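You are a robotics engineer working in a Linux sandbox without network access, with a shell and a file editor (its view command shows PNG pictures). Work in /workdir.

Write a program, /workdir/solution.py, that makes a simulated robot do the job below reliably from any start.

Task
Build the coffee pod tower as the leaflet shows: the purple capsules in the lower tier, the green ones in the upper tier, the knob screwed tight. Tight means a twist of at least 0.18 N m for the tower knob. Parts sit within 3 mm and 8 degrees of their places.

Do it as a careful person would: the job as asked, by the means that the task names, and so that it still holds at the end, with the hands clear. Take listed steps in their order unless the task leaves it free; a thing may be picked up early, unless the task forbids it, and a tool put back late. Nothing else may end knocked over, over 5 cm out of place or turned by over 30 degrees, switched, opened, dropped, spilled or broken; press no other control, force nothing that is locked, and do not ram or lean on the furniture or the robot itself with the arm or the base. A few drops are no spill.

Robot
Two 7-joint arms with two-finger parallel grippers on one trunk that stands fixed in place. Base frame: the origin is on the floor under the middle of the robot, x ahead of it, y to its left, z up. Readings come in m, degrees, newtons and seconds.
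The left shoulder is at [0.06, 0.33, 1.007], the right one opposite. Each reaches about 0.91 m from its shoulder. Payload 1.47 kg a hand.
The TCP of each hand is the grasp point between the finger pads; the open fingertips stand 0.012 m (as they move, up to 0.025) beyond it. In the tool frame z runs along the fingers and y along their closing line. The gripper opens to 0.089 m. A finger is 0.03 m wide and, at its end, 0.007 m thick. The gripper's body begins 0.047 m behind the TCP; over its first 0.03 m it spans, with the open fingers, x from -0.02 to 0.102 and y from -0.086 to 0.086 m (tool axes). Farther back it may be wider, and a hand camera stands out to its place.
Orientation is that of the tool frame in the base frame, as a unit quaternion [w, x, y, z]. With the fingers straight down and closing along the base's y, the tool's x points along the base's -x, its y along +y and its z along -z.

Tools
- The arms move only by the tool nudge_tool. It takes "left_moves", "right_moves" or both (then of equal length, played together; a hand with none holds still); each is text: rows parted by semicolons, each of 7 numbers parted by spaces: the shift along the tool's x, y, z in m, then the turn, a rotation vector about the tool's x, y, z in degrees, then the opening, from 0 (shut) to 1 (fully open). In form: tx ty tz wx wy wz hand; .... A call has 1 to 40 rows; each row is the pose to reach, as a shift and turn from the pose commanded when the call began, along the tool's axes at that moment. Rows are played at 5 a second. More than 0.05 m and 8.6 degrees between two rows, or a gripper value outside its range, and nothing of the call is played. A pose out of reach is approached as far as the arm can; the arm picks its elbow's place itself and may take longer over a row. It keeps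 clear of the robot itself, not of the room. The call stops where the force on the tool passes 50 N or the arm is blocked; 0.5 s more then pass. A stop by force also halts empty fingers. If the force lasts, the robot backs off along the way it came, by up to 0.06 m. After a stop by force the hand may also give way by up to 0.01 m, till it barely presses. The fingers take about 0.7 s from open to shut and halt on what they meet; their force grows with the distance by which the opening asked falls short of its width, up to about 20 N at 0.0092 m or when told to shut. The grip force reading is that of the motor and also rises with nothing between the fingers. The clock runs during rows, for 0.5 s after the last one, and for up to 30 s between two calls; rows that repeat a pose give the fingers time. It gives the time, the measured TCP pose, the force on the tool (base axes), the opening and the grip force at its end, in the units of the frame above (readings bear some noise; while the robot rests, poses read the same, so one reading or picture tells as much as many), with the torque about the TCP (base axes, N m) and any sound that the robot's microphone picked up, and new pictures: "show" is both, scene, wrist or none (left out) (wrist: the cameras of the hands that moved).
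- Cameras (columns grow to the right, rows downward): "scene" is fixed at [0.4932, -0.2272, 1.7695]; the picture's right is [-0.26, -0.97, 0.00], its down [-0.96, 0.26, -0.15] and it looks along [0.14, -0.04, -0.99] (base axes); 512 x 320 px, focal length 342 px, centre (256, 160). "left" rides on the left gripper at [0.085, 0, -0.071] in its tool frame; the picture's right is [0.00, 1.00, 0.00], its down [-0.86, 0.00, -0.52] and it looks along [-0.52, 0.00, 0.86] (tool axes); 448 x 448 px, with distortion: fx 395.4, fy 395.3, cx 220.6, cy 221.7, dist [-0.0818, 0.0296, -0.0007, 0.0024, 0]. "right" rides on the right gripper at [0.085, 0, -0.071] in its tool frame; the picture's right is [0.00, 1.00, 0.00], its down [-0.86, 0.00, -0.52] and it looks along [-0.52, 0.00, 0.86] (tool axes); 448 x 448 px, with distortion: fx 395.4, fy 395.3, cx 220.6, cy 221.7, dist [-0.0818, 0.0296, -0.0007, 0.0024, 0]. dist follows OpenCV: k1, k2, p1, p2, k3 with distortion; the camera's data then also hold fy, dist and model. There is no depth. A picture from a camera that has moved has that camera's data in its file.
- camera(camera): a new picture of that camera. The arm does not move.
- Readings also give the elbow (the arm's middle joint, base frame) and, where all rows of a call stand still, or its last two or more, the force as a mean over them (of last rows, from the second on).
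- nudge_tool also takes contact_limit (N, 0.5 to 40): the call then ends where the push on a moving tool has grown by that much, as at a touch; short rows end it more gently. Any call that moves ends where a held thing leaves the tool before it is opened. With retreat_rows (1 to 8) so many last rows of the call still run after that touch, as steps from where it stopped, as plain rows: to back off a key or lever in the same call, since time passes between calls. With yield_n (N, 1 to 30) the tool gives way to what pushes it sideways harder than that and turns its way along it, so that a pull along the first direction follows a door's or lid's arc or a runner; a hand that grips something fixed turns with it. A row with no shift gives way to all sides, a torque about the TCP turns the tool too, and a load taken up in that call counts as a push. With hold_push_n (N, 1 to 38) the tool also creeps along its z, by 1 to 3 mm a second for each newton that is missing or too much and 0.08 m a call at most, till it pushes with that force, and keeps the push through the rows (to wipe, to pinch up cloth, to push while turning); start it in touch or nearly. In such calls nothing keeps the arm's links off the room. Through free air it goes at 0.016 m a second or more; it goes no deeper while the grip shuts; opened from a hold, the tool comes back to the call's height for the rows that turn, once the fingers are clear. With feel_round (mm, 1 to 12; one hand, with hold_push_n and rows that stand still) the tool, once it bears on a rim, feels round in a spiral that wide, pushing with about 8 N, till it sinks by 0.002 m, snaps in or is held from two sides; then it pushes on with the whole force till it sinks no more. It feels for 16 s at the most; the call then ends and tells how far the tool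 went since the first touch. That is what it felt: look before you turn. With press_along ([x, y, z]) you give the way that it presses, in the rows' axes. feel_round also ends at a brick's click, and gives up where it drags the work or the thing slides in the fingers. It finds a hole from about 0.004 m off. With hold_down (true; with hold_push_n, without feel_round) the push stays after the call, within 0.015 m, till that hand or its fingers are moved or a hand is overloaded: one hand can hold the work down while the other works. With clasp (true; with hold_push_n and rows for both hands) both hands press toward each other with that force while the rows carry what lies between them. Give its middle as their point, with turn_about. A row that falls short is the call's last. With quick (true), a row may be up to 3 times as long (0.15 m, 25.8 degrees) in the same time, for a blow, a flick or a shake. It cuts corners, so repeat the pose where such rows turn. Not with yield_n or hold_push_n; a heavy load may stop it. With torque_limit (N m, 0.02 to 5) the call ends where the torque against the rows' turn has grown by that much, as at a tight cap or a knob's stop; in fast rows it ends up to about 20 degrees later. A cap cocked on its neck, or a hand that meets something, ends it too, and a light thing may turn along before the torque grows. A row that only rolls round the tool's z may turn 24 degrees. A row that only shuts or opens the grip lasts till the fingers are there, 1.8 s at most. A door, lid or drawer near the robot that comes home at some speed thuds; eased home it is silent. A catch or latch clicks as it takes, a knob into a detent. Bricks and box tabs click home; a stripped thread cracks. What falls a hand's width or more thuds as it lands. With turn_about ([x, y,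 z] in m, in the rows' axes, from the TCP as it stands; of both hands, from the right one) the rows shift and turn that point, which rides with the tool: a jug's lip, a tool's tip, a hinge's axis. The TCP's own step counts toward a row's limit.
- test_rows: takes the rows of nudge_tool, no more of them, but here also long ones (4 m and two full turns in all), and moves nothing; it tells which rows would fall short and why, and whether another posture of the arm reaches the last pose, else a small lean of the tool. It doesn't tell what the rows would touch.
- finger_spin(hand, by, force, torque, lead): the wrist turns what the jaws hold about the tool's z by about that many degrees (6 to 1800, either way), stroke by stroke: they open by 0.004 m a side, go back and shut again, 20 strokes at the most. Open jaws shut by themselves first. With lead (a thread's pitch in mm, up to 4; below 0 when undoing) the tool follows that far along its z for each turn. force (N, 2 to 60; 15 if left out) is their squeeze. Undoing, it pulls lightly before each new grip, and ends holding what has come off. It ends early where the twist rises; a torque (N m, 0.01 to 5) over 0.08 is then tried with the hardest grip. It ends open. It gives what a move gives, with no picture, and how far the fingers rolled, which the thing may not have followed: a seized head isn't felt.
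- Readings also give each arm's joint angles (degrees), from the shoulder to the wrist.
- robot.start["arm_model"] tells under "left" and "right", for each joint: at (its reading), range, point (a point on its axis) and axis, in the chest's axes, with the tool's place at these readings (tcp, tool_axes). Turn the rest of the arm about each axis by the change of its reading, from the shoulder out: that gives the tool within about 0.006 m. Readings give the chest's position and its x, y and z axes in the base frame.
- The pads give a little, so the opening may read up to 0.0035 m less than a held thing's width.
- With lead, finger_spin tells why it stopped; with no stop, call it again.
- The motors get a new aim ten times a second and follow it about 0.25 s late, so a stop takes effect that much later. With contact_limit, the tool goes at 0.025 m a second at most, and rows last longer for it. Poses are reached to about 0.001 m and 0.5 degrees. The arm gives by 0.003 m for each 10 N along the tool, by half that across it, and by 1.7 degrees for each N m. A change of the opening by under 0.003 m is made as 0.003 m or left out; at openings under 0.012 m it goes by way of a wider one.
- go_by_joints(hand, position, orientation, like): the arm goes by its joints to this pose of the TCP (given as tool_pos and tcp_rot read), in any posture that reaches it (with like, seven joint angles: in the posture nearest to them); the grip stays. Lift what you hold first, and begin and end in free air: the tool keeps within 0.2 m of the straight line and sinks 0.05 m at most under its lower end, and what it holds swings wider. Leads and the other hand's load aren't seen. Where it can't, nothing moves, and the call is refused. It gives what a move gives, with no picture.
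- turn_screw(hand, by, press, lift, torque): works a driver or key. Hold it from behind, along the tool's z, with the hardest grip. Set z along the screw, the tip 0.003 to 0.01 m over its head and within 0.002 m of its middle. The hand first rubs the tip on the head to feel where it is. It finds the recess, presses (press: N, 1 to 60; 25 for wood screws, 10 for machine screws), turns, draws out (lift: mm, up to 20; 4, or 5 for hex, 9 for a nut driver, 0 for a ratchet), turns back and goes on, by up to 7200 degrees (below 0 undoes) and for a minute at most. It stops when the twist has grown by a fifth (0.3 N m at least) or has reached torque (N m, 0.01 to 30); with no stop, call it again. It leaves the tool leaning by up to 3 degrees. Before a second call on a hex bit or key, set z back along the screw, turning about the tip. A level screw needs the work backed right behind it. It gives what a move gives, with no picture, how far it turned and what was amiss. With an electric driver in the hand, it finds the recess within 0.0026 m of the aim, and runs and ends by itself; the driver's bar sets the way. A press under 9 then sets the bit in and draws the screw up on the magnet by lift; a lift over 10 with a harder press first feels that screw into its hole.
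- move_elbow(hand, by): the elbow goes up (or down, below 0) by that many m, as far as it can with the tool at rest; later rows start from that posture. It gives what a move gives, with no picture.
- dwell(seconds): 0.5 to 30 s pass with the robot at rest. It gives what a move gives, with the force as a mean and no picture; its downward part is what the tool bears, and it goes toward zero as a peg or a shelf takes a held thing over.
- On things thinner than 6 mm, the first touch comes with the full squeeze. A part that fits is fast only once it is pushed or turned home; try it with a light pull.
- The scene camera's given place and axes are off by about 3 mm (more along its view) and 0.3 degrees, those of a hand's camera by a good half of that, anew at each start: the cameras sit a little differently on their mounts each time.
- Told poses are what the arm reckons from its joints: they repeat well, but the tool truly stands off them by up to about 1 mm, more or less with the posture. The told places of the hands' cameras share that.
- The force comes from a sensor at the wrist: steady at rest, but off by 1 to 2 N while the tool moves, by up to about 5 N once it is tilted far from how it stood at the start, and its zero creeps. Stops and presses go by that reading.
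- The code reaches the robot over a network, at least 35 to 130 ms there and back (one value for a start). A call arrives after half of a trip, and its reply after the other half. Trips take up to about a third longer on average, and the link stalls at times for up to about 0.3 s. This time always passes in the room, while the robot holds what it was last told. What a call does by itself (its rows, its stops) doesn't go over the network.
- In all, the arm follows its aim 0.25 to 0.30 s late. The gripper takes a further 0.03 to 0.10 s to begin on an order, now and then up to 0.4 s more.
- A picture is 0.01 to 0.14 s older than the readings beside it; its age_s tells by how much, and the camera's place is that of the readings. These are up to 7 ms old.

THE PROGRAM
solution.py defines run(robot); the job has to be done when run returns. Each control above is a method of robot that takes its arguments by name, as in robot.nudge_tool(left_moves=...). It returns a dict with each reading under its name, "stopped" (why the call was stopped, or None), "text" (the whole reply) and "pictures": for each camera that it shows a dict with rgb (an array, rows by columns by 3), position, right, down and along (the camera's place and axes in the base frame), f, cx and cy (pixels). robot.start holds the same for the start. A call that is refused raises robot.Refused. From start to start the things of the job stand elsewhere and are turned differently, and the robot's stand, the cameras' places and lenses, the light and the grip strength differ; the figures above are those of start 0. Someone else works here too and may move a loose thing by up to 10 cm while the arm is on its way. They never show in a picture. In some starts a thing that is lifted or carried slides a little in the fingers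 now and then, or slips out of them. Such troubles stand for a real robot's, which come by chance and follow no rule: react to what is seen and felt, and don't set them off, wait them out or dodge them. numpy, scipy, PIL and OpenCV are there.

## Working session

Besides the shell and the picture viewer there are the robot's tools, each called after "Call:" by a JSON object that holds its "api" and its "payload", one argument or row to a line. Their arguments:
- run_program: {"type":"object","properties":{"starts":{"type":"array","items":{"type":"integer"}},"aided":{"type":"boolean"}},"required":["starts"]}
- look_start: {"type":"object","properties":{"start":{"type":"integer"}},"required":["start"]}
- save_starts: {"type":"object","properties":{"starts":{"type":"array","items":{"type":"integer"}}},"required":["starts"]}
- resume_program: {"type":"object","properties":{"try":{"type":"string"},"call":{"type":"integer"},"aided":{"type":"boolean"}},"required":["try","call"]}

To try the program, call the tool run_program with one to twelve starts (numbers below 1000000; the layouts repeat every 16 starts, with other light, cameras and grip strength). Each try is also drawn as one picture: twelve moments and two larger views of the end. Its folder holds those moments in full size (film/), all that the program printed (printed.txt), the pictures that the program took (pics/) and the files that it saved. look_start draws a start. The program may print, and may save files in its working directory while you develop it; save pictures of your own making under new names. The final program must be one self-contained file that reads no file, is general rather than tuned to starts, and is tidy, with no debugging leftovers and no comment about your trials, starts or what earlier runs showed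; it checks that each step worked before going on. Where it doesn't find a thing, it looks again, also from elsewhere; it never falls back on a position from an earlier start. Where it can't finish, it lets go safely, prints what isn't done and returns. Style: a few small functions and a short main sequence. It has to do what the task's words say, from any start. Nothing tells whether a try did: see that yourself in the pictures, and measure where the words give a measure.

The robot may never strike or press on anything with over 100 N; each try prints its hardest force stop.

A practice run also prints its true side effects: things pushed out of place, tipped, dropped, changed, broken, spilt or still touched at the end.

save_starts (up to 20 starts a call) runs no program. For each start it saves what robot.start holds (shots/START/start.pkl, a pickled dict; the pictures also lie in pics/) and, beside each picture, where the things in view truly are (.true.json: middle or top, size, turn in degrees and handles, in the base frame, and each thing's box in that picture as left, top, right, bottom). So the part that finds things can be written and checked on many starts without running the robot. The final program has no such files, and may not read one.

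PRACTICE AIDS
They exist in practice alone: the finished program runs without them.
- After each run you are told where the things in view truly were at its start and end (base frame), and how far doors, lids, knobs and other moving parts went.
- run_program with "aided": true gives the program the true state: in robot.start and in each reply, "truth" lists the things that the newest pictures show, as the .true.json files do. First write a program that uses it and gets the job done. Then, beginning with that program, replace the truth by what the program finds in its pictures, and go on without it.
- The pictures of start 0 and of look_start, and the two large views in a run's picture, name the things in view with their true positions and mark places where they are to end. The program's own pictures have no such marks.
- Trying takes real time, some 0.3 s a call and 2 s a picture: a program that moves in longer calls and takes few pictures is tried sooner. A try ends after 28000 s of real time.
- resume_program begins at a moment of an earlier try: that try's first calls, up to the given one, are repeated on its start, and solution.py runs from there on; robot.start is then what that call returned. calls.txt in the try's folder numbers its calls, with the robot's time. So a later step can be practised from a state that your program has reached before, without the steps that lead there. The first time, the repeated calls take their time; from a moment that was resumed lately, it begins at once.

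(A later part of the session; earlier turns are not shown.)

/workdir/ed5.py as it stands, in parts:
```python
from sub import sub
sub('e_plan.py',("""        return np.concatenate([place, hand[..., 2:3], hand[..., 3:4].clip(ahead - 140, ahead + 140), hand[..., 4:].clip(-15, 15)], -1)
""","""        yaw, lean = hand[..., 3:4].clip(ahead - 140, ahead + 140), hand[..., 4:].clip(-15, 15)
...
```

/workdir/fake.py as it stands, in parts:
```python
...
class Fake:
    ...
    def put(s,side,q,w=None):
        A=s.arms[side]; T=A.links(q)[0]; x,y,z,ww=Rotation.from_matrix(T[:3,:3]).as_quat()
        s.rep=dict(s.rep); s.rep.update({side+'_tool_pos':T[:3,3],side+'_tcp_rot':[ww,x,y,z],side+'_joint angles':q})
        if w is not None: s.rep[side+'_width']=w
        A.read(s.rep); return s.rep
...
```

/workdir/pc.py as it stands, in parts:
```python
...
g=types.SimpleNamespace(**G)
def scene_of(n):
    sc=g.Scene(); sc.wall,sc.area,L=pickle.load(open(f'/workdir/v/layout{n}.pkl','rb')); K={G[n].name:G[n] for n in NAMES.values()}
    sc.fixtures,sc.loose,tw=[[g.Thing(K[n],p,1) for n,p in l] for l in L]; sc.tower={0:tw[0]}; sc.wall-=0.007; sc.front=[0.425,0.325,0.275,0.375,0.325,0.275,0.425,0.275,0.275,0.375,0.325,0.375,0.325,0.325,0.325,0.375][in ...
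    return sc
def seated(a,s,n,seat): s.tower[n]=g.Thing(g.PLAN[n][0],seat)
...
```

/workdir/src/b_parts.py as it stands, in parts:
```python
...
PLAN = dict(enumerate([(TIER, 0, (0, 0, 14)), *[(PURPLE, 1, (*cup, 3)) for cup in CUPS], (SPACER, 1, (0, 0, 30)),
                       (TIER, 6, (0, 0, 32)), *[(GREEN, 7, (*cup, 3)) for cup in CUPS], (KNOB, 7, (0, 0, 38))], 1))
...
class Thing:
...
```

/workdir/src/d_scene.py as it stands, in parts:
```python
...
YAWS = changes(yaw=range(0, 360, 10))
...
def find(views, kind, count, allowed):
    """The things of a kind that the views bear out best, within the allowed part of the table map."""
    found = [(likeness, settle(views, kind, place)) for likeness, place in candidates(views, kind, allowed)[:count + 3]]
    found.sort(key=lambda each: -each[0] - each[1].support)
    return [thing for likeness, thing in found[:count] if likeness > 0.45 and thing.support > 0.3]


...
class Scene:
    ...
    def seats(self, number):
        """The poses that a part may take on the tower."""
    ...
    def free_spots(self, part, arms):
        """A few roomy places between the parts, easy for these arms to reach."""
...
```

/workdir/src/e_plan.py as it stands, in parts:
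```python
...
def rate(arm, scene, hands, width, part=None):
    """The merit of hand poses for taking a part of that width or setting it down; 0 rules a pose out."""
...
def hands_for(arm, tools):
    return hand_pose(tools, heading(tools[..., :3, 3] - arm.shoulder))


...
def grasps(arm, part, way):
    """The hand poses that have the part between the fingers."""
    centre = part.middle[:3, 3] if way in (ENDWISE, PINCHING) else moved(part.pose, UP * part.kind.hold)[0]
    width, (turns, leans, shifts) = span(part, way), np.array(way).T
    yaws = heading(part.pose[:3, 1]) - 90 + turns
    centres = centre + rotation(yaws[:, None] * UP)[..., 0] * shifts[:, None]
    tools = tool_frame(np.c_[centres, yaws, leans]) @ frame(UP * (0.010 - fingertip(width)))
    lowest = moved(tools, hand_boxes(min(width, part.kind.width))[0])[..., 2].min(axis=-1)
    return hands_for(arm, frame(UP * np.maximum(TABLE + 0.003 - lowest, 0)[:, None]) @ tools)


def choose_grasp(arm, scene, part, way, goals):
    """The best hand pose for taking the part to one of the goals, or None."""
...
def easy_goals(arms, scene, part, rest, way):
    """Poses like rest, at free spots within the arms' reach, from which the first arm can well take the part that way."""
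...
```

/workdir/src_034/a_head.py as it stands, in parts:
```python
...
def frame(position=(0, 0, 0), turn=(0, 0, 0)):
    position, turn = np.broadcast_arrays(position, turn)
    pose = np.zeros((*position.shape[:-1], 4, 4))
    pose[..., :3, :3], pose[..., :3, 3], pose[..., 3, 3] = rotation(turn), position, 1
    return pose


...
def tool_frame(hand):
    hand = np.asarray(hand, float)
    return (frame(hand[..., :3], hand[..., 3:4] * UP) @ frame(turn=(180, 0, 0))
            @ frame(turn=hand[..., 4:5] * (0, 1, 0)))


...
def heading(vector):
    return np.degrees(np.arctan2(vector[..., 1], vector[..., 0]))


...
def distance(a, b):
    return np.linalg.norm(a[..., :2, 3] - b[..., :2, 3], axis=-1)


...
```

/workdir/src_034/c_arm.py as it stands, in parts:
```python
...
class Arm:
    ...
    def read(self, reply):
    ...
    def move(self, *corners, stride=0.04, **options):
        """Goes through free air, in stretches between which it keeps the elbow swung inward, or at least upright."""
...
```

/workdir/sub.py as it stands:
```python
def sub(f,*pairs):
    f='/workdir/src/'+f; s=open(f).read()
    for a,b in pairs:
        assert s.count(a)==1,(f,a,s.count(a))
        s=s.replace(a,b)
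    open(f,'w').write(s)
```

```bash
cd /workdir && grep -v "^#" runs/036_start312/log.txt | cut -c1-200 | head -70; awk '/grasp/{g=$0; n=0} /^#/&&/nudge/{n++; if(n>=3&&n<=5&&g!="") print "   ",substr($0,1,60)} /grasp|STEP/{print}' runs/036_start312/log.txt | tail -48
```

```text
  tower shift [ 0.5206 -0.1297] -0.6 0.60
  review 3 [ 0.9411 -0.1808  1.7441] 0.88
  review 4 [0.2958 0.7186 1.6266] 0.88
  review 5 [ 0.6521 -0.2939  1.4018] 0.90
  review 2 [ 0.9654  1.1049 -5.4356] 0.21
  stock 0.276 -0.47000000000000003 [('lea', 748, -232, 1, 0.71), ('lab', 509, 162, 1, 0.63), ('tie', 611, -22, 1, 0.64), ('pur', 575, 66, 0, 0.46), ('gre', 503, -422, 1, 0.54), ('gre', 321, -362, 1, 0
STEP purple capsule
  pick look purple capsule [0.5788 0.067  0.785 ] shift [23.5712 -9.8207] 0.62
  pick look purple capsule [0.5793 0.0671 0.785 ] shift [0.4562 0.1447] 0.62
  grasp [ 0.5791  0.0649  0.7683 84.4368 10.    ]
  place [ 0.4614 -0.0182  0.7683 75.717  10.    ]
  pick look purple capsule [ 0.4624 -0.0135  0.785 ] shift [0.3873 2.5476] 0.70
  grasp [  0.4537  -0.0055   0.7663 -42.1654  65.    ]
  place [  0.4354  -0.0434   0.773  -40.     -34.5   ]
  pick look purple capsule [ 0.4488 -0.0549  0.7581] shift [ 0.8312 -0.8653] 0.84
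  grasp [  0.4179  -0.0288   0.7779 -45.5989   0.    ]
  place [  0.431    0.01     0.7781 -45.5305   0.1539]
  pick look purple capsule [ 0.4625 -0.0156  0.7581] shift [0.5247 0.3503] 0.82
  grasp [  0.4307   0.0093   0.7779 -43.6378   0.    ]
  place [  0.431    0.01     0.7781 -45.453    0.0171]
  pick look purple capsule [ 0.4617 -0.0175  0.7583] shift [-0.3144 -1.5137] 0.83
  grasp [  0.4307   0.0084   0.7781 -45.4231   0.    ]
  place [  0.431    0.01     0.7781 -45.4894   0.0813]
  pick look purple capsule [ 0.4623 -0.0174  0.7581] shift [ 0.3093 -1.4362] 0.83
  grasp [  0.4311   0.0082   0.7779 -44.9226   0.    ]
  place [  0.431    0.01     0.7781 -45.5357   0.163 ]
FAILED the purple capsule cannot be taken upright
  tower shift [-0.0082  0.139 ] -0.0 0.63
  review 3 [ 0.8212 -0.1561  1.2747] 0.88
  review 4 [0.1503 0.5664 1.1214] 0.88
  review 5 [ 0.6166 -0.3574  1.0761] 0.89
  review 2 [ 0.5692 -0.0758 -7.9691] 0.21
  stock 0.276 -0.47000000000000003 [('lea', 747, -232, 1, 0.72), ('lab', 508, 162, 1, 0.61), ('tie', 611, -21, 1, 0.65), ('pur', 444, -3, 0, 0.71), ('gre', 502, -423, 1, 0.57), ('gre', 399, -365, 1, 0
STEP purple capsule
  pick look purple capsule [ 0.4605 -0.0164  0.7583] shift [-0.3605  0.631 ] 0.60
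  grasp [  0.422    0.016    0.7734 -40.0621  50.    ]
  in hand [-0.0186  0.8752 -1.012 ] [-0.     -0.6553 -2.039 ] 0.71
  place [  0.4676  -0.0193   0.7933 -37.961  -29.8448]
  pick look purple capsule [ 0.4619 -0.015   0.74  ] shift [-0.1467  1.0301] 0.87
  grasp [   0.4619   -0.015     0.794  -101.8159    0.    ]
  in hand [0.6111 0.6043 1.0372] [-0.      0.262   0.6592] 0.86
  tower shift [0.4177 0.2626] 0.1 0.63
  place [   0.6391   -0.1549    0.81   -112.2492   -0.2619]
  gap 0.0009401316421990833
  tower shift [ 0.2464 -0.0185] -0.5 0.67
  seated [ 0.0555 -0.036 ] -0.5 0.89
STEP spacer
  pick look spacer [ 0.4747 -0.1472  0.74  ] shift [0.1936 1.2312] 0.80
  grasp [   0.4747   -0.1472    0.787  -110.579     0.    ]
  in hand [ 2.5899  0.8701 -0.8842] [0.     1.5034 1.0932] 0.84
  tower shift [-0.5946  0.3538] -0.3 0.65
  place [  0.6156  -0.2039   0.8318 -93.4885  -1.5033]
  gap 0.058489453859174034
  gap -0.00041054614082591725
  tower shift [ 0.1666 -0.1921] 0.0 0.67
  seated [-0.3521 -0.0829] 0.8 0.78
STEP tier
  pick look tier [ 0.6117 -0.0201  0.74  ] shift [0.6616 1.0299] 0.74
  grasp [  0.6117  -0.0201   0.782  -92.2642   0.    ]
  in hand [0.3356 1.0524 0.9581] [-0.      0.4832 -0.049 ] 0.70
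  tower shift [0.2739 0.0487] -0.3 0.59
  place [  0.6165  -0.2011   0.857  -72.656   -0.4832]
  gap 0.028361393135907687
  gap 0.0011613931359076854
  tower shift [-1.1267  0.4107] -0.1 0.57
  seated [0.0128 0.0057] 0.0 0.59
STEP green capsule
  pick look green capsule [ 0.5025 -0.4222  0.74  ] shift [0.817  0.6887] 0.75
  grasp [  0.5034  -0.4179   0.7932  78.1769 -20.    ]
  in hand [-0.8465  0.1598  1.7937] [-0.     -0.0621  1.0531] 0.78
  grasp [  0.422    0.016    0.7734 -40.0621  50.    ]
    #185 nudge 7 t 538.4 [0.4223, 0.0171, 0.8613] [-78, -24, 123
    #187 nudge 9 t 542.0 [0.4672, -0.0203, 0.8631] [-113, -34, 1
    #190 nudge 2 t 544.1 [0.4674, -0.019, 0.8625] [-105, -42, 11
  grasp [   0.4619   -0.015     0.794  -101.8159    0.    ]
    #204 nudge 11 t 568.7 [0.6386, -0.1551, 0.9396] [-117, -51, 
    #207 nudge 2 t 570.9 [0.6396, -0.1557, 0.9403] [-122, -42, 1
    #208 nudge 23 5 t 576.1 [0.6395, -0.155, 0.8347] [-122, -49,
STEP spacer
  grasp [   0.4747   -0.1472    0.787  -110.579     0.    ]
    #221 nudge 10 t 595.5 [0.6161, -0.2017, 0.9395] [-116, -40, 
    #223 nudge 2 t 596.7 [0.6151, -0.2038, 0.9392] [-116, -39, 1
    #224 nudge 6 5 t 598.5 [0.6153, -0.2038, 0.918] [-116, -40, 
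STEP tier
  grasp [  0.6117  -0.0201   0.782  -92.2642   0.    ]
    #238 nudge 10 t 628.4 [0.6153, -0.2007, 0.9401] [-116, -38, 
    #240 nudge 2 t 629.7 [0.6167, -0.2008, 0.9401] [-117, -39, 1
    #241 nudge 7 5 t 631.7 [0.6161, -0.2015, 0.9101] [-118, -40,
STEP green capsule
  grasp [  0.5034  -0.4179   0.7932  78.1769 -20.    ]
    #258 nudge 14 t 664.5 [0.64, -0.1499, 0.9401] [-124, -55, 11
    #261 nudge 2 t 666.9 [0.6396, -0.1521, 0.9402] [-126, -52, 1
    #262 nudge 10 5 t 669.5 [0.6392, -0.1534, 0.8957] [-125, -54
STEP green capsule
  grasp [  0.4004  -0.3639   0.7938   9.4481 -10.    ]
    #276 nudge 12 t 693.0 [0.568, -0.1799, 0.9395] [-112, -45, 1
    #278 nudge 2 t 694.5 [0.5683, -0.1776, 0.9395] [-112, -45, 1
    #279 nudge 10 5 t 697.1 [0.5681, -0.177, 0.8973] [-112, -48,
STEP green capsule
  grasp [  0.3176  -0.0954   0.7938 -97.62    10.    ]
    #296 nudge 7 t 725.2 [0.4699, -0.1798, 0.9084] [-72, -20, 92
    #298 nudge 7 t 728.3 [0.5912, -0.2458, 0.9402] [-109, -38, 1
    #300 nudge 2 t 729.8 [0.5918, -0.2476, 0.9411] [-109, -38, 1
STEP green capsule
  grasp [  0.3224  -0.362    0.7932 -12.0127 -20.    ]
    #318 nudge 18 t 759.6 [0.665, -0.225, 0.9395] [-147, -57, 11
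    #321 nudge 2 t 762.1 [0.6639, -0.2255, 0.9398] [-149, -53, 1
    #322 nudge 10 5 t 764.7 [0.6646, -0.2257, 0.8957] [-147, -55
STEP knob
  grasp [  0.4035  -0.2058   0.7721 -89.7678 -35.    ]
    #336 nudge 8 t 785.6 [0.4655, -0.1099, 0.8389] [-75, -55, 94
    #338 nudge 4 t 788.1 [0.4862, -0.0546, 0.8405] [-81, -60, 10
    #340 nudge 5 t 790.8 [0.4849, -0.0541, 0.8396] [-87, -65, 11
  grasp [  0.4877  -0.0702   0.79   -94.9097   0.    ]
    #357 nudge 11 t 815.3 [0.6129, -0.2012, 0.9401] [-116, -38, 
    #359 nudge 19 t 820.4 [0.6126, -0.1992, 0.9392] [-131, -26, 
    #361 nudge 6 t 823.4 [0.6138, -0.2, 0.9398] [-120, -33, 121,
STEP screw
```

```bash
cd /workdir && grep -n "#1[0-9][0-9] " runs/036_start312/log.txt | sed -n 1,28p | cut -c1-130; cat > lv.py <<'E'
from pc import *
sc=scene_of(8); arm=g.Arm(Fake(G,8),'right')
for k in range(1,5):
    part=min((t for t in sc.loose if t.kind is g.PLAN[k][0]),key=lambda t:g.distance(t.pose,sc.tower[0].pose)); sc.loose.remove(part); seated(None,sc,k,sc.seats(k)[0])
part,=[t for t in sc.loose if t.kind is g.PURPLE]
part.pose=g.frame((0.4625,-0.0156,0.74+0.0183),g.UP*135)@g.frame(turn=(0,80.5,0))
arm.robot.put('right',np.array([-88.,-40,100,112,30,75,35])); arm.read(arm.robot.rep); arm.move(np.array([0.431,0.01,0.94,-45.5,0])); print(arm.joints)
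print(sc.free_spots(part,[arm]))
tipped=g.Thing(part.kind,g.frame(g.TABLE*g.UP)); goals=g.easy_goals([arm],sc,part,tipped.pose,g.FROM_ABOVE); print(len(goals),np.unique(goals[:,:2,3].round(3),axis=0))
goals=(goals[:,None]@g.YAWS[::36]).reshape(-1,4,4)
H=g.grasps(arm,part,g.TIPPING); m=g.rate(arm,sc,H,0.05,part); print(np.c_[H,m])
ends=g.hands_for(arm,goals@np.linalg.inv(part.pose)@g.tool_frame(H)[:,None]); print(ends[:,0]); print(g.rate(arm,sc,ends,0.05,part).max(1))
print(g.choose_grasp(arm,sc,part,g.TIPPING,goals))
E
OMP_NUM_THREADS=1 python3 lv.py
```

```text
120:#100 nudge 2 t 389.5 [0.4312, 0.0103, 0.8422] [-73, -44, 106, 115, 49, 62, 55] ey -0.1122 F -0.3 w 0.0492 
121:#101 nudge 12 5 t 392.5 [0.4312, 0.0098, 0.7897] [-77, -48, 112, 117, 55, 56, 52] ey -0.095 F -0.2 w 0.0492 
122:#102 nudge 4 1.5 t 394.3 [0.4314, 0.0095, 0.7776] [-78, -49, 114, 116, 56, 56, 52] ey -0.0901 F 0.5 w 0.0492 ["stopped in row 
123:#103 nudge 1 t 395.2 [0.4314, 0.0095, 0.7776] [-78, -49, 114, 116, 56, 56, 52] ey -0.0901 F 0.4 w 0.0632 
124:#104 nudge 1 t 396.1 [0.4302, 0.0095, 0.8117] [-75, -46, 109, 117, 53, 58, 53] ey -0.1021 F 0.0 w 0.0632 
125:#105 nudge 5 t 397.6 [0.4307, 0.0097, 0.9409] [-66, -38, 94, 110, 41, 72, 60] ey -0.14 F 0.1 w 0.0632 
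126:#106 nudge 4 t 401.5 [0.4312, 0.01, 0.8282] [-74, -45, 107, 116, 51, 60, 54] ey -0.1069 F 0.1 w 0.0632 
127:#107 camera right
129:#108 nudge 2 t 403.3 [0.4306, 0.0082, 0.8282] [-73, -45, 107, 116, 51, 60, 54] ey -0.1079 F 0.0 w 0.0632 
131:#109 nudge 13 3 t 406.5 [0.4307, 0.0079, 0.7781] [-78, -49, 114, 117, 57, 55, 50] ey -0.091 F 0.4 w 0.0632 
132:#110 nudge 1 t 407.7 [0.4307, 0.008, 0.7782] [-78, -49, 114, 117, 57, 55, 50] ey -0.091 F 0.5 w 0.0496 
133:#111 nudge 4 t 409.3 [0.4308, 0.0109, 0.8418] [-72, -44, 105, 115, 50, 62, 55] ey -0.1098 F 0.0 w 0.0496 
135:#112 nudge 2 t 410.3 [0.4312, 0.0099, 0.8416] [-73, -44, 105, 116, 50, 62, 54] ey -0.1111 F -0.4 w 0.0496 
136:#113 nudge 12 5 t 413.3 [0.4308, 0.0096, 0.7895] [-77, -48, 112, 117, 56, 57, 51] ey -0.0941 F -0.1 w 0.0496 
137:#114 nudge 4 1.5 t 415.0 [0.4314, 0.009, 0.7781] [-78, -49, 114, 117, 57, 56, 50] ey -0.0899 F 0.0 w 0.0496 ["stopped in row 4
138:#115 nudge 1 t 416.0 [0.4311, 0.0096, 0.7782] [-78, -49, 114, 117, 57, 56, 51] ey -0.09 F 0.2 w 0.0632 
139:#116 nudge 1 t 416.8 [0.4303, 0.0094, 0.8125] [-74, -46, 109, 117, 53, 58, 53] ey -0.102 F -0.4 w 0.0632 
140:#117 nudge 5 t 418.4 [0.4306, 0.0093, 0.9412] [-66, -39, 93, 110, 41, 73, 59] ey -0.1388 F 0.0 w 0.0632 
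141:#118 nudge 4 t 422.3 [0.431, 0.01, 0.8276] [-74, -45, 107, 116, 51, 60, 54] ey -0.106 F 0.3 w 0.0632 
142:#119 camera right
144:#120 nudge 2 t 423.9 [0.431, 0.0079, 0.8278] [-73, -45, 107, 116, 51, 60, 54] ey -0.106 F 0.3 w 0.0632 
146:#121 nudge 13 3 t 427.1 [0.4312, 0.0081, 0.7777] [-77, -49, 113, 117, 57, 56, 51] ey -0.0899 F 0.0 w 0.0632 
147:#122 nudge 1 t 428.1 [0.4307, 0.0088, 0.778] [-77, -49, 114, 117, 57, 56, 50] ey -0.0899 F 0.1 w 0.0492 
148:#123 nudge 4 t 429.7 [0.4319, 0.0097, 0.8421] [-72, -44, 105, 116, 50, 62, 54] ey -0.1098 F -0.4 w 0.0492 
150:#124 nudge 2 t 430.7 [0.4307, 0.0101, 0.8421] [-72, -44, 105, 116, 50, 62, 55] ey -0.1099 F -0.2 w 0.0492 
151:#125 nudge 12 5 t 433.7 [0.4306, 0.0098, 0.7898] [-77, -48, 112, 116, 56, 57, 51] ey -0.093 F -0.2 w 0.0492 
152:#126 nudge 4 1.5 t 435.4 [0.4304, 0.0101, 0.7779] [-77, -49, 113, 117, 57, 56, 51] ey -0.0901 F 0.1 w 0.0492 ["stopped in row 
153:#127 nudge 1 t 436.3 [0.4304, 0.0101, 0.7779] [-77, -49, 113, 117, 57, 56, 51] ey -0.0901 F -0.1 w 0.0632 Traceback (most recent call last):
  File "/workdir/lv.py", line 7, in <module>
    arm.robot.put('right',np.array([-88.,-40,100,112,30,75,35])); arm.read(arm.robot.rep); arm.move(np.array([0.431,0.01,0.94,-45.5,0])); print(arm.joints)
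                                                                                           ~~~~~~~~^^^^^^^^^^^^^^^^^^^^^^^^^^^^^^^^^^^^^
  File "src", line 470, in move
Failed: the right hand fell short of its pose
```

```bash
cd /workdir && sed -i 's/np.array(\[-88.,-40,100,112,30,75,35\])); arm.read(arm.robot.rep); arm.move(np.array(\[0.431,0.01,0.94,-45.5,0\]));/np.array([-66., -39, 93, 110, 41, 73, 59])); arm.read(arm.robot.rep);/' lv.py; OMP_NUM_THREADS=1 python3 lv.py
```

```text
[-66. -39.  93. 110.  41.  73.  59.]
[[ 0.478 -0.276  0.74 ]
 [ 0.462 -0.018  0.74 ]
 [ 0.454  0.022  0.74 ]
 [ 0.5   -0.31   0.74 ]]
72 [[ 0.454  0.022]
 [ 0.462 -0.018]
 [ 0.478 -0.276]
 [ 0.5   -0.31 ]]
[[  0.4286   0.0183   0.7757 135.     -35.       0.8   ]
 [  0.4293   0.0176   0.7763 135.     -30.       0.8   ]
 [  0.4274   0.0195   0.7743 -45.      45.       0.8   ]
 [  0.4269   0.02     0.7734 -45.      50.       0.8   ]
 [  0.4264   0.0205   0.7725 -45.      55.       0.8   ]
 [  0.4259   0.021    0.7716 -45.      60.       0.8   ]
 [  0.4256   0.0213   0.7706 -45.      65.       0.8   ]]
[[  0.4687  -0.276    0.7901  -0.      45.5   ]
 [  0.468   -0.276    0.7893  -0.      50.5   ]
 [  0.4705  -0.276    0.7916 180.     -35.5   ]
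 [  0.4714  -0.276    0.7922 180.     -30.5   ]
 [  0.4724  -0.276    0.7927 180.     -25.5   ]
 [  0.4734  -0.276    0.7932 180.     -20.5   ]
 [  0.4745  -0.276    0.7935 180.     -15.5   ]]
[1. 1. 1. 1. 1. 1. 1.]
[  0.4274   0.0195   0.7743 -45.      45.    ]
```

```bash
cd /workdir && python3 - <<'E'
from sub import sub
sub('e_plan.py',('yaws = heading(part.pose[:3, 1]) - 90 + turns','yaws = heading(part.pose[:3, 2 if part.lies else 0]) + turns'))
E
export OMP_NUM_THREADS=1; (timeout 570 python3 offline.py head 0 1 2 3 4 5 6 7 > v/o1.txt 2>&1 &  timeout 570 python3 offline.py head 8 9 10 11 12 13 14 15 > v/o2.txt 2>&1; wait); cat v/o1.txt v/o2.txt | python3 -c "
import sys,re
for l in sys.stdin:
    if l.startswith(' '): print('   ',' '.join(p.split()[0]+str(p.count('g(')) for p in l.split('|')[1:]), l[l.find('FAILED'):].strip() if 'FAILED' in l else '')
    else: print(l[:30].strip(),end='')"
```

```text
0 57s 329 calls 1709 rows; qmi    tie1 pur2 pur3 pur2 pur3 spa3 tie1 gre7 FAILED the green capsule cannot be taken upright
1 75s 528 calls 2524 rows; qmi    tie1 pur3 pur3 pur3 pur3 spa2 tie1 gre4 gre3 gre4 gre3 FAILED the green capsule cannot be taken upright
2 57s 368 calls 1869 rows; qmi    tie1 pur2 pur2 pur3 pur2 spa2 tie2 gre3 gre7 FAILED the green capsule cannot be taken upright
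3 77s 511 calls 2524 rows; qmi    tie1 pur2 pur2 pur2 pur3 spa2 tie1 gre3 gre3 gre4 gre3 kno7 FAILED the knob cannot be taken upright
4 79s 564 calls 2559 rows; qmi    tie1 pur2 pur2 pur3 pur3 spa3 tie1 gre3 gre3 gre3 gre3 kno7 FAILED the knob cannot be taken upright
5 80s 545 calls 2746 rows; qmi    tie1 pur2 pur3 pur3 pur2 spa3 tie1 gre3 gre3 gre3 gre3 kno7 FAILED the knob cannot be taken upright
6 20s 163 calls 839 rows; qmin    tie1 pur2 pur2 pur2 pur2 spa0 FAILED neither hand can take the spacer
7 72s 572 calls 2643 rows; qmi    tie1 pur3 pur2 pur2 pur3 spa3 tie1 gre3 gre3 gre3 gre3 kno7 FAILED the knob cannot be taken upright
8 80s 558 calls 2536 rows; qmi    tie1 pur2 pur2 pur3 pur3 spa3 tie1 gre3 gre3 gre3 gre3 kno7 FAILED the knob cannot be taken upright
9 48s 318 calls 1587 rows; qmi    tie1 pur3 pur2 pur3 pur2 spa2 tie1 gre7 FAILED the green capsule cannot be taken upright
10 55s 346 calls 1715 rows; qm    tie1 pur2 pur3 pur2 pur3 spa3 tie1 gre7 FAILED the green capsule cannot be taken upright
11 61s 381 calls 1944 rows; qm    tie1 pur3 pur2 pur3 pur2 spa3 tie1 gre3 gre7 FAILED the green capsule cannot be taken upright
12 75s 553 calls 2547 rows; qm    tie1 pur2 pur2 pur3 pur3 spa3 tie1 gre3 gre3 gre3 gre3 kno7 FAILED the knob cannot be taken upright
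13 47s 327 calls 1574 rows; qm    tie1 pur2 pur2 pur2 pur3 spa2 tie2 gre6 FAILED the green capsule cannot be taken upright
14 75s 534 calls 2549 rows; qm    tie1 pur2 pur3 pur2 pur2 spa3 tie1 gre3 gre3 gre3 gre3 kno7 FAILED the knob cannot be taken upright
15 73s 521 calls 2605 rows; qm    tie1 pur2 pur2 pur2 pur2 spa3 tie1 gre3 gre3 gre4 gre4 kno7 FAILED the knob cannot be taken upright
```

```bash
cd /workdir && tail -q -n 6 v/o1.txt v/o2.txt | sed 's/.*| \(kno\|gre\)/\1/' | cut -c1-220
```

```text
5 80s 545 calls 2746 rows; qmin [-154.  -77.   29.   53.  -57.   19. -154.] qmax [ -4. -18. 153. 155. 100. 127. 145.] elbow 0.177 W 0.140 left 268 
kno g(-66,-20) p(-69,-20) g(-69,0) p(-69,0) g(-69,0) p(-69,0) g(-69,0) p(-69,0) g(-69,0) p(-69,0) g(-69,0) p(-69,0) g(-69,0) p(-69,0) FAILED the knob cannot be taken upright
6 20s 163 calls 839 rows; qmin [-155.  -65.   24.   48.  -48.   10. -116.] qmax [ -9. -18. 155. 155. 116.  94. 164.] elbow 0.188 W 0.138 left 54 
    | tie g(18,30) p(77,30) | pur g(-152,-30) p(-97,51) g(-86,0) p(-77,0) | pur g(-179,-30) p(-97,51) g(-136,0) p(-131,0) | pur g(-89,45) p(-136,-35) g(-56,10) p(-40,10) | pur g(-61,65) p(-75,-16) g(-55,10) p(35,10) | sp
7 72s 572 calls 2643 rows; qmin [-149.  -62.   32.   70.  -49.   22. -136.] qmax [-14. -17. 132. 149. 126. 106. 138.] elbow 0.300 W 0.124 left 54 
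kno g(121,-20) p(79,-20) g(80,0) p(77,-0) g(77,0) p(77,-0) g(77,0) p(77,-0) g(77,0) p(77,-0) g(77,0) p(80,-0) g(80,0) p(77,-0) FAILED the knob cannot be taken upright
13 47s 327 calls 1574 rows; qmin [-142.  -62.   30.   52.  -32.   32. -123.] qmax [-14. -16. 140. 149. 102. 101. 144.] elbow 0.198 W 0.133 left 56 
gre g(-168,0) p(-106,0) g(-106,0) p(-106,-0) g(-106,0) p(-106,-0) g(-106,0) p(-106,-0) g(-106,0) p(-106,-0) g(-106,0) p(-106,-0) FAILED the green capsule cannot be taken upright
14 75s 534 calls 2549 rows; qmin [-148.  -67.   25.   64.  -35.   29. -154.] qmax [ -8. -17. 139. 154. 137. 115. 141.] elbow 0.289 W 0.114 left 54 
kno g(-127,0) p(-80,0) g(-80,0) p(-80,0) g(-80,0) p(-80,0) g(-80,0) p(-80,0) g(-80,0) p(-80,0) g(-80,0) p(-80,0) g(-80,0) p(-80,0) FAILED the knob cannot be taken upright
15 73s 521 calls 2605 rows; qmin [-145.  -72.   29.   36.  -60.   20. -141.] qmax [ -4. -16. 145. 153. 155. 118. 152.] elbow 0.176 W 0.152 left 78 
kno g(90,0) p(82,0) g(82,0) p(82,0) g(82,0) p(82,0) g(82,0) p(82,0) g(82,0) p(82,0) g(82,0) p(82,0) g(82,0) p(82,0) FAILED the knob cannot be taken upright
```

```bash
cd /workdir && ls && wc -l src/* && cat build.sh && cat src/a_head.py src/b_hand.py src/b_parts.py
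```

```text
bp.py
bs.py
build.sh
by.py
by2.py
by3.py
by4.py
by5.py
by6.py
cov.py
cv.py
d312.py
d319.py
dev.py
e1.py
e2.py
e3.py
e4.py
e5.py
e6.py
e7.py
e8.py
e9.py
ed1.py
ed2.py
ed3.py
ed4.py
ed5.py
fake.py
fault.py
fe.py
fl.py
kin.py
kn.py
l1.py
l2.py
l3.py
l4.py
l5.py
lg.py
lib0.py
lib1.py
lib2.py
lv.py
ly.py
lyset.py
me.py
mkexp.py
mkres.py
mkscenes.py
mont.py
mp.py
mv.py
off.py
offline.py
pc.py
pics
pv.py
rc.py
resume.py
rs.py
runs
rv.py
short.sh
shots
solution.py
src
src_025
src_028
src_031
src_034
src_old
start0
sub.py
sw.py
t.py
t2.py
tr.py
truth.py
tw.py
tw2.py
ty.py
v
viz.py
wl.py
x1.py
   97 src/a_head.py
   26 src/b_hand.py
  106 src/b_parts.py
  182 src/b_sight.py
  106 src/c_arm.py
  146 src/d_scene.py
  143 src/e_plan.py
  446 src/f_job.py
   31 src/z_dev.py
 1283 total
#!/bin/bash
cd /workdir
case "$1" in
  final) cat src/[a-y]_*.py | grep -v '^ *log(' > solution.py;;
  resume) cat src/[a-y]_*.py resume.py src/z_dev.py > solution.py;;
  fault) cat src/[a-y]_*.py fault.py src/z_dev.py > solution.py;;
  *) cat src/[a-y]_*.py src/z_dev.py > solution.py;;
esac
python3 -c "import ast;ast.parse(open('solution.py').read())"
"""Builds the coffee pod tower. Lengths are in metres, angles in degrees.

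A hand pose is (x, y, z, yaw, lean): yaw is the side to which its camera stands out, and lean
swings the fingers from straight down toward that side. A part's pose is a 4 x 4 matrix whose
origin is the middle of the face that the part stands on.
"""
from copy import copy
from dataclasses import dataclass, replace
from itertools import product

import cv2
import numpy as np
from scipy import ndimage
from scipy.spatial.transform import Rotation

TABLE = 0.74
TRAVEL = 0.94
REACH = 0.68  # how far from its shoulder a hand still hangs plumb over the tower
FULL_OPENING = 0.089
SWING = 38
UP = np.array([0.0, 0.0, 1.0])
RISE = np.array([0.0, 0.0, 1.0, 0.0, 0.0])


class Failed(Exception):
    """A step did not work."""


# ---------------------------------------------------------------- geometry

def rotation(vector):
    vector = np.radians(vector)
    return Rotation.from_rotvec(vector.reshape(-1, 3)).as_matrix().reshape(*vector.shape, 3)


def rotation_vector(matrix):
    vector = Rotation.from_matrix(matrix.reshape(-1, 3, 3)).as_rotvec(degrees=True)
    return vector.reshape(matrix.shape[:-1])


def frame(position=(0, 0, 0), turn=(0, 0, 0)):
    position, turn = np.broadcast_arrays(position, turn)
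    pose = np.zeros((*position.shape[:-1], 4, 4))
    pose[..., :3, :3], pose[..., :3, 3], pose[..., 3, 3] = rotation(turn), position, 1
    return pose


def moved(pose, points):
    return points @ np.swapaxes(pose[..., :3, :3], -1, -2) + pose[..., None, :3, 3]


def tool_frame(hand):
    hand = np.asarray(hand, float)
    return (frame(hand[..., :3], hand[..., 3:4] * UP) @ frame(turn=(180, 0, 0))
            @ frame(turn=hand[..., 4:5] * (0, 1, 0)))


def hand_pose(tool, near_yaw):
    yaw = near_yaw + wrap(heading(tool[..., :3, 1]) + 90 - near_yaw)
    lean = np.where(abs(tool[..., 2, 1]) < 0.15, np.degrees(np.arctan2(tool[..., 2, 0], -tool[..., 2, 2])), 180)
    return np.concatenate([tool[..., :3, 3], np.stack([yaw, lean], -1)], -1)


def changes(x=0, y=0, z=0, pitch=0, yaw=0):
    """Frames for all combinations of these shifts and turns."""
    grid = np.array(list(product(*map(np.atleast_1d, (x, y, z, 0, pitch, yaw)))), float)
    return frame(grid[:, :3], grid[:, 3:])


def unit(vector):
    return vector / (np.linalg.norm(vector, axis=-1, keepdims=True) + 1e-12)


def heading(vector):
    return np.degrees(np.arctan2(vector[..., 1], vector[..., 0]))


def wrap(angle, period=360):
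    return (angle + period / 2) % period - period / 2


def distance(a, b):
    return np.linalg.norm(a[..., :2, 3] - b[..., :2, 3], axis=-1)


def steps(start, corners, stride=0.04, turn=8.0):
    """Hand poses along straight lines through the corners."""
    path = []
    for end in corners:
        change = end - start
        count = max(np.linalg.norm(change[..., :3], axis=-1).max() / stride,
                    np.linalg.norm(change[..., 3:], axis=-1).max() / turn)
        if count > 1e-6:
            path += [start + change * k / np.ceil(count) for k in range(1, int(np.ceil(count)) + 1)]
        start = end
    return path


def fingertip(width):
    """How far the fingertips stand beyond the TCP."""
    return np.interp(width, (0.03, 0.05, 0.062, 0.089), (0.025, 0.023, 0.0207, 0.013))


def hand_boxes(width):
    """The hand at an opening, as boxes in the tool's frame; the first six are its fingers."""
    gap, tip, knuckle = width * 500, fingertip(width) * 1000, 54 + width * 370
    fingers = [((-15, 15), (gap, gap + 7), (tip - 12, tip)), ((-15, 15), (gap, gap + 11), (tip - 30, tip - 12)),
               ((-15, 15), (gap, gap + 24), (tip - 60, tip - 30))]
    boxes = [(x, np.multiply(y, side), z) for x, y, z in fingers for side in (-1, 1)]
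    boxes += [((-16, 16), (-knuckle, knuckle), (-80, -45)), ((-22, 22), (-52, 52), (-80, -45)),
              ((-38, 38), (-52, 52), (-180, -80)), ((-58, -34), (-18, 18), (-120, -80)),
              ((70, 112), (-17, 17), (-102, -61)), ((37, 75), (-10, 10), (-125, -90))]
    return [box("", *sides)[1] for sides in boxes]


def hand_points(width):
    """Points all over the hand's surface."""
    points = []
    for corners in hand_boxes(width):
        low, high = corners.min(axis=0), corners.max(axis=0)
        grid = np.stack(np.meshgrid(*map(np.linspace, low, high, ((high - low) / 0.009).astype(int) + 2)), -1)
        points.append(grid[((grid == low) | (grid == high)).any(axis=-1)])
    return np.vstack(points)

# ---------------------------------------------------------------- the things, as convex solids

# The colour step from outside a solid to inside it; a step of zero stands for any change.
STEPS = {"dark": (-0.6, -0.6, -0.6), "light": (0.6, 0.6, 0.6), "rim": (-0.6, -0.6, -0.6),
         "body": (0, 0, 0), "face": (0, 0, 0), "hole": (0, 0, 0), "metal": (0, 0, 0)}


def lathe(tone, *rings, at=(0, 0), sides=32):
    """A solid from (half width, height) rings, in millimetres."""
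    angles = (np.arange(sides) + 0.5) * 2 * np.pi / sides
    circle = np.c_[np.cos(angles), np.sin(angles)] * (np.sqrt(2) if sides == 4 else 1.003)
    return tone, np.vstack([np.c_[circle * radius + at, np.full(sides, z)] for radius, z in rings]) / 1000


def box(tone, x, y, z, turn=0):
    corners = np.stack(np.meshgrid(x, y, z), -1).reshape(-1, 3) / 1000
    return tone, corners @ rotation(turn * UP).T


CUPS = 52.7 * np.array([(1, 1), (-1, 1), (-1, -1), (1, -1)]) / np.sqrt(2)
CAPSULE = [lathe("face", (17.5, 0)), lathe("body", (17.5, 0), (22.2, 43)), lathe("face", (25, 45)),
           lathe("light", (21.6, 45)), lathe("dark", (20.2, 45))]


@dataclass(eq=False)
class Kind:
    name: str
    solids: list
    colour: str           # the layer of a picture in which it stands out ...
    pattern: list         # ... as these flat solids, each with its value
    level: float          # ... at this height over the table
    turns: tuple = (0,)   # turns of the pattern to try
    guesses: tuple = (0,)  # further turns from which to fit the outline
    width: float = 0.0    # between the fingers
    hold: float = 0.0     # where on its axis they hold it
    lying: tuple = ()     # on its side: the height of its origin and the rise of its axis
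    heart: float = 0.0    # where on its axis its colour is centred

    @property
    def height(self):
        return max(corners[:, 2].max() for _, corners in self.solids)

    @property
    def radius(self):
        return max(np.hypot(*corners.T[:2]).max() for _, corners in self.solids)

    @property
    def on_side(self):
        return frame((-self.heart, 0, self.lying[0]), (0, 90 - self.lying[1], 0))


BASE = Kind("base", [lathe("body", (58, 0), (58, 13.5)), lathe("face", (58, 13.5)),
                     *[lathe("metal", (5, low), (5, high), sides=4) for low, high in ((13.5, 44), (44, 76), (76, 104))],
                     lathe("light", (5, 104), (3.3, 106.3), sides=4),
                     lathe("metal", (4.1, 106.3), (4.1, 115.3), (3.2, 117.5)), lathe("light", (3.2, 117.5))],
            "red", [lathe(0, (68, 0)), lathe(1, (58, 0))], 0.014, (0,), (0,), 0.010, 0.092)
POST = replace(BASE, solids=BASE.solids[2:])
TIER = Kind("tier", [*[box("dark", (-40, 40), (-6, 6), (0, 6), turn) for turn in (45, 135)],
                     *[lathe("dark", (23.6, 0), (24.2, 16), at=cup) for cup in CUPS],
                     *[lathe("rim", (21, 16), at=cup) for cup in CUPS],
                     lathe("dark", (11, 0), (11, 30)), lathe("face", (10.8, 30)), lathe("hole", (5.4, 30), sides=4)],
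            "grey", [lathe(0, (80, 0)), lathe(-1, (14, 0)), *[lathe(-1, (23, 0), at=cup) for cup in CUPS]], 0.012,
            tuple(range(0, 90, 10)), (0,), 0.022, 0.027)
SPACER = Kind("spacer", [lathe("metal", (11, 0), (11, 32)), lathe("face", (11, 32)), lathe("hole", (5.5, 32), sides=4)],
              "blue", [lathe(0, (24, 0)), lathe(-1, (12, 0))], 0.022, (0,), (0, 30, 60), 0.022, 0.032, (0.011, 0), 0.016)
KNOB = Kind("knob", [lathe("metal", (8.3, 0), (8.3, 22.6)), lathe("body", (9.3, 22.6), (14.3, 27), (14.3, 39), (12, 43)),
                     lathe("face", (12, 43))],
            "brown", [lathe(0, (26, 0)), lathe(1, (13, 0))], 0.022, (0,), (0,), 0.030, 0.035, (0.015, 0), 0.030)
PURPLE, GREEN = (Kind(f"{colour} capsule", CAPSULE, colour, [lathe(0, (35, 0)), lathe(1, (25, 0))], 0.040,
                      (0,), (0,), 0.050, 0.041, (0.0183, 9.5), 0.022) for colour in ("purple", "green"))
LEAFLET = Kind("leaflet", [("light", np.array([(z * 0.7 + back, y, z) for y in (-0.21, 0.21) for back in (0, 0.003)
                                               for z in (low, low + 0.0265)])) for low in np.arange(10) * 0.0265],
               "red", [box(0, (-12, 12), (-250, 250), 0), box(1, (0, 12), (-210, 210), 0)], 0.004, tuple(range(-30, 31, 2)))
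FEEDER = Kind("label feeder", [box("dark", (-23, 95), (-60, 60), (0, 75)), box("light", (-47, 47), (-47, 47), (75,))],
              "red", [box(0, (-54, 102), (-66, 66), 0), box(-1, (-23, 95), (-60, 60), 0), box(1, (-47, 47), (-47, 47), 0)],
              0.075, tuple(range(0, 360, 10)), (0, 90, 180, 270))

# By its number in the order of building: each part, the part that it rests on (the base is 0), and where on that (mm).
PLAN = dict(enumerate([(TIER, 0, (0, 0, 14)), *[(PURPLE, 1, (*cup, 3)) for cup in CUPS], (SPACER, 1, (0, 0, 30)),
                       (TIER, 6, (0, 0, 32)), *[(GREEN, 7, (*cup, 3)) for cup in CUPS], (KNOB, 7, (0, 0, 38))], 1))
UPPER_TIER, LAST = 7, 12


@dataclass(eq=False)
class Thing:
    kind: Kind
    pose: np.ndarray
    support: float = 0.0  # the share of its outline that the pictures bear out

    @property
    def solids(self):
        return [(tone, moved(self.pose, corners)) for tone, corners in self.kind.solids]

    @property
    def middle(self):
        return frame(self.pose[:3, 3] + self.pose[:3, 2] * self.kind.height / 2)

    @property
    def stands(self):
        return self.pose[2, 2] > 0.7

    @property
    def lies(self):
        return abs(self.pose[2, 2]) < 0.7
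```

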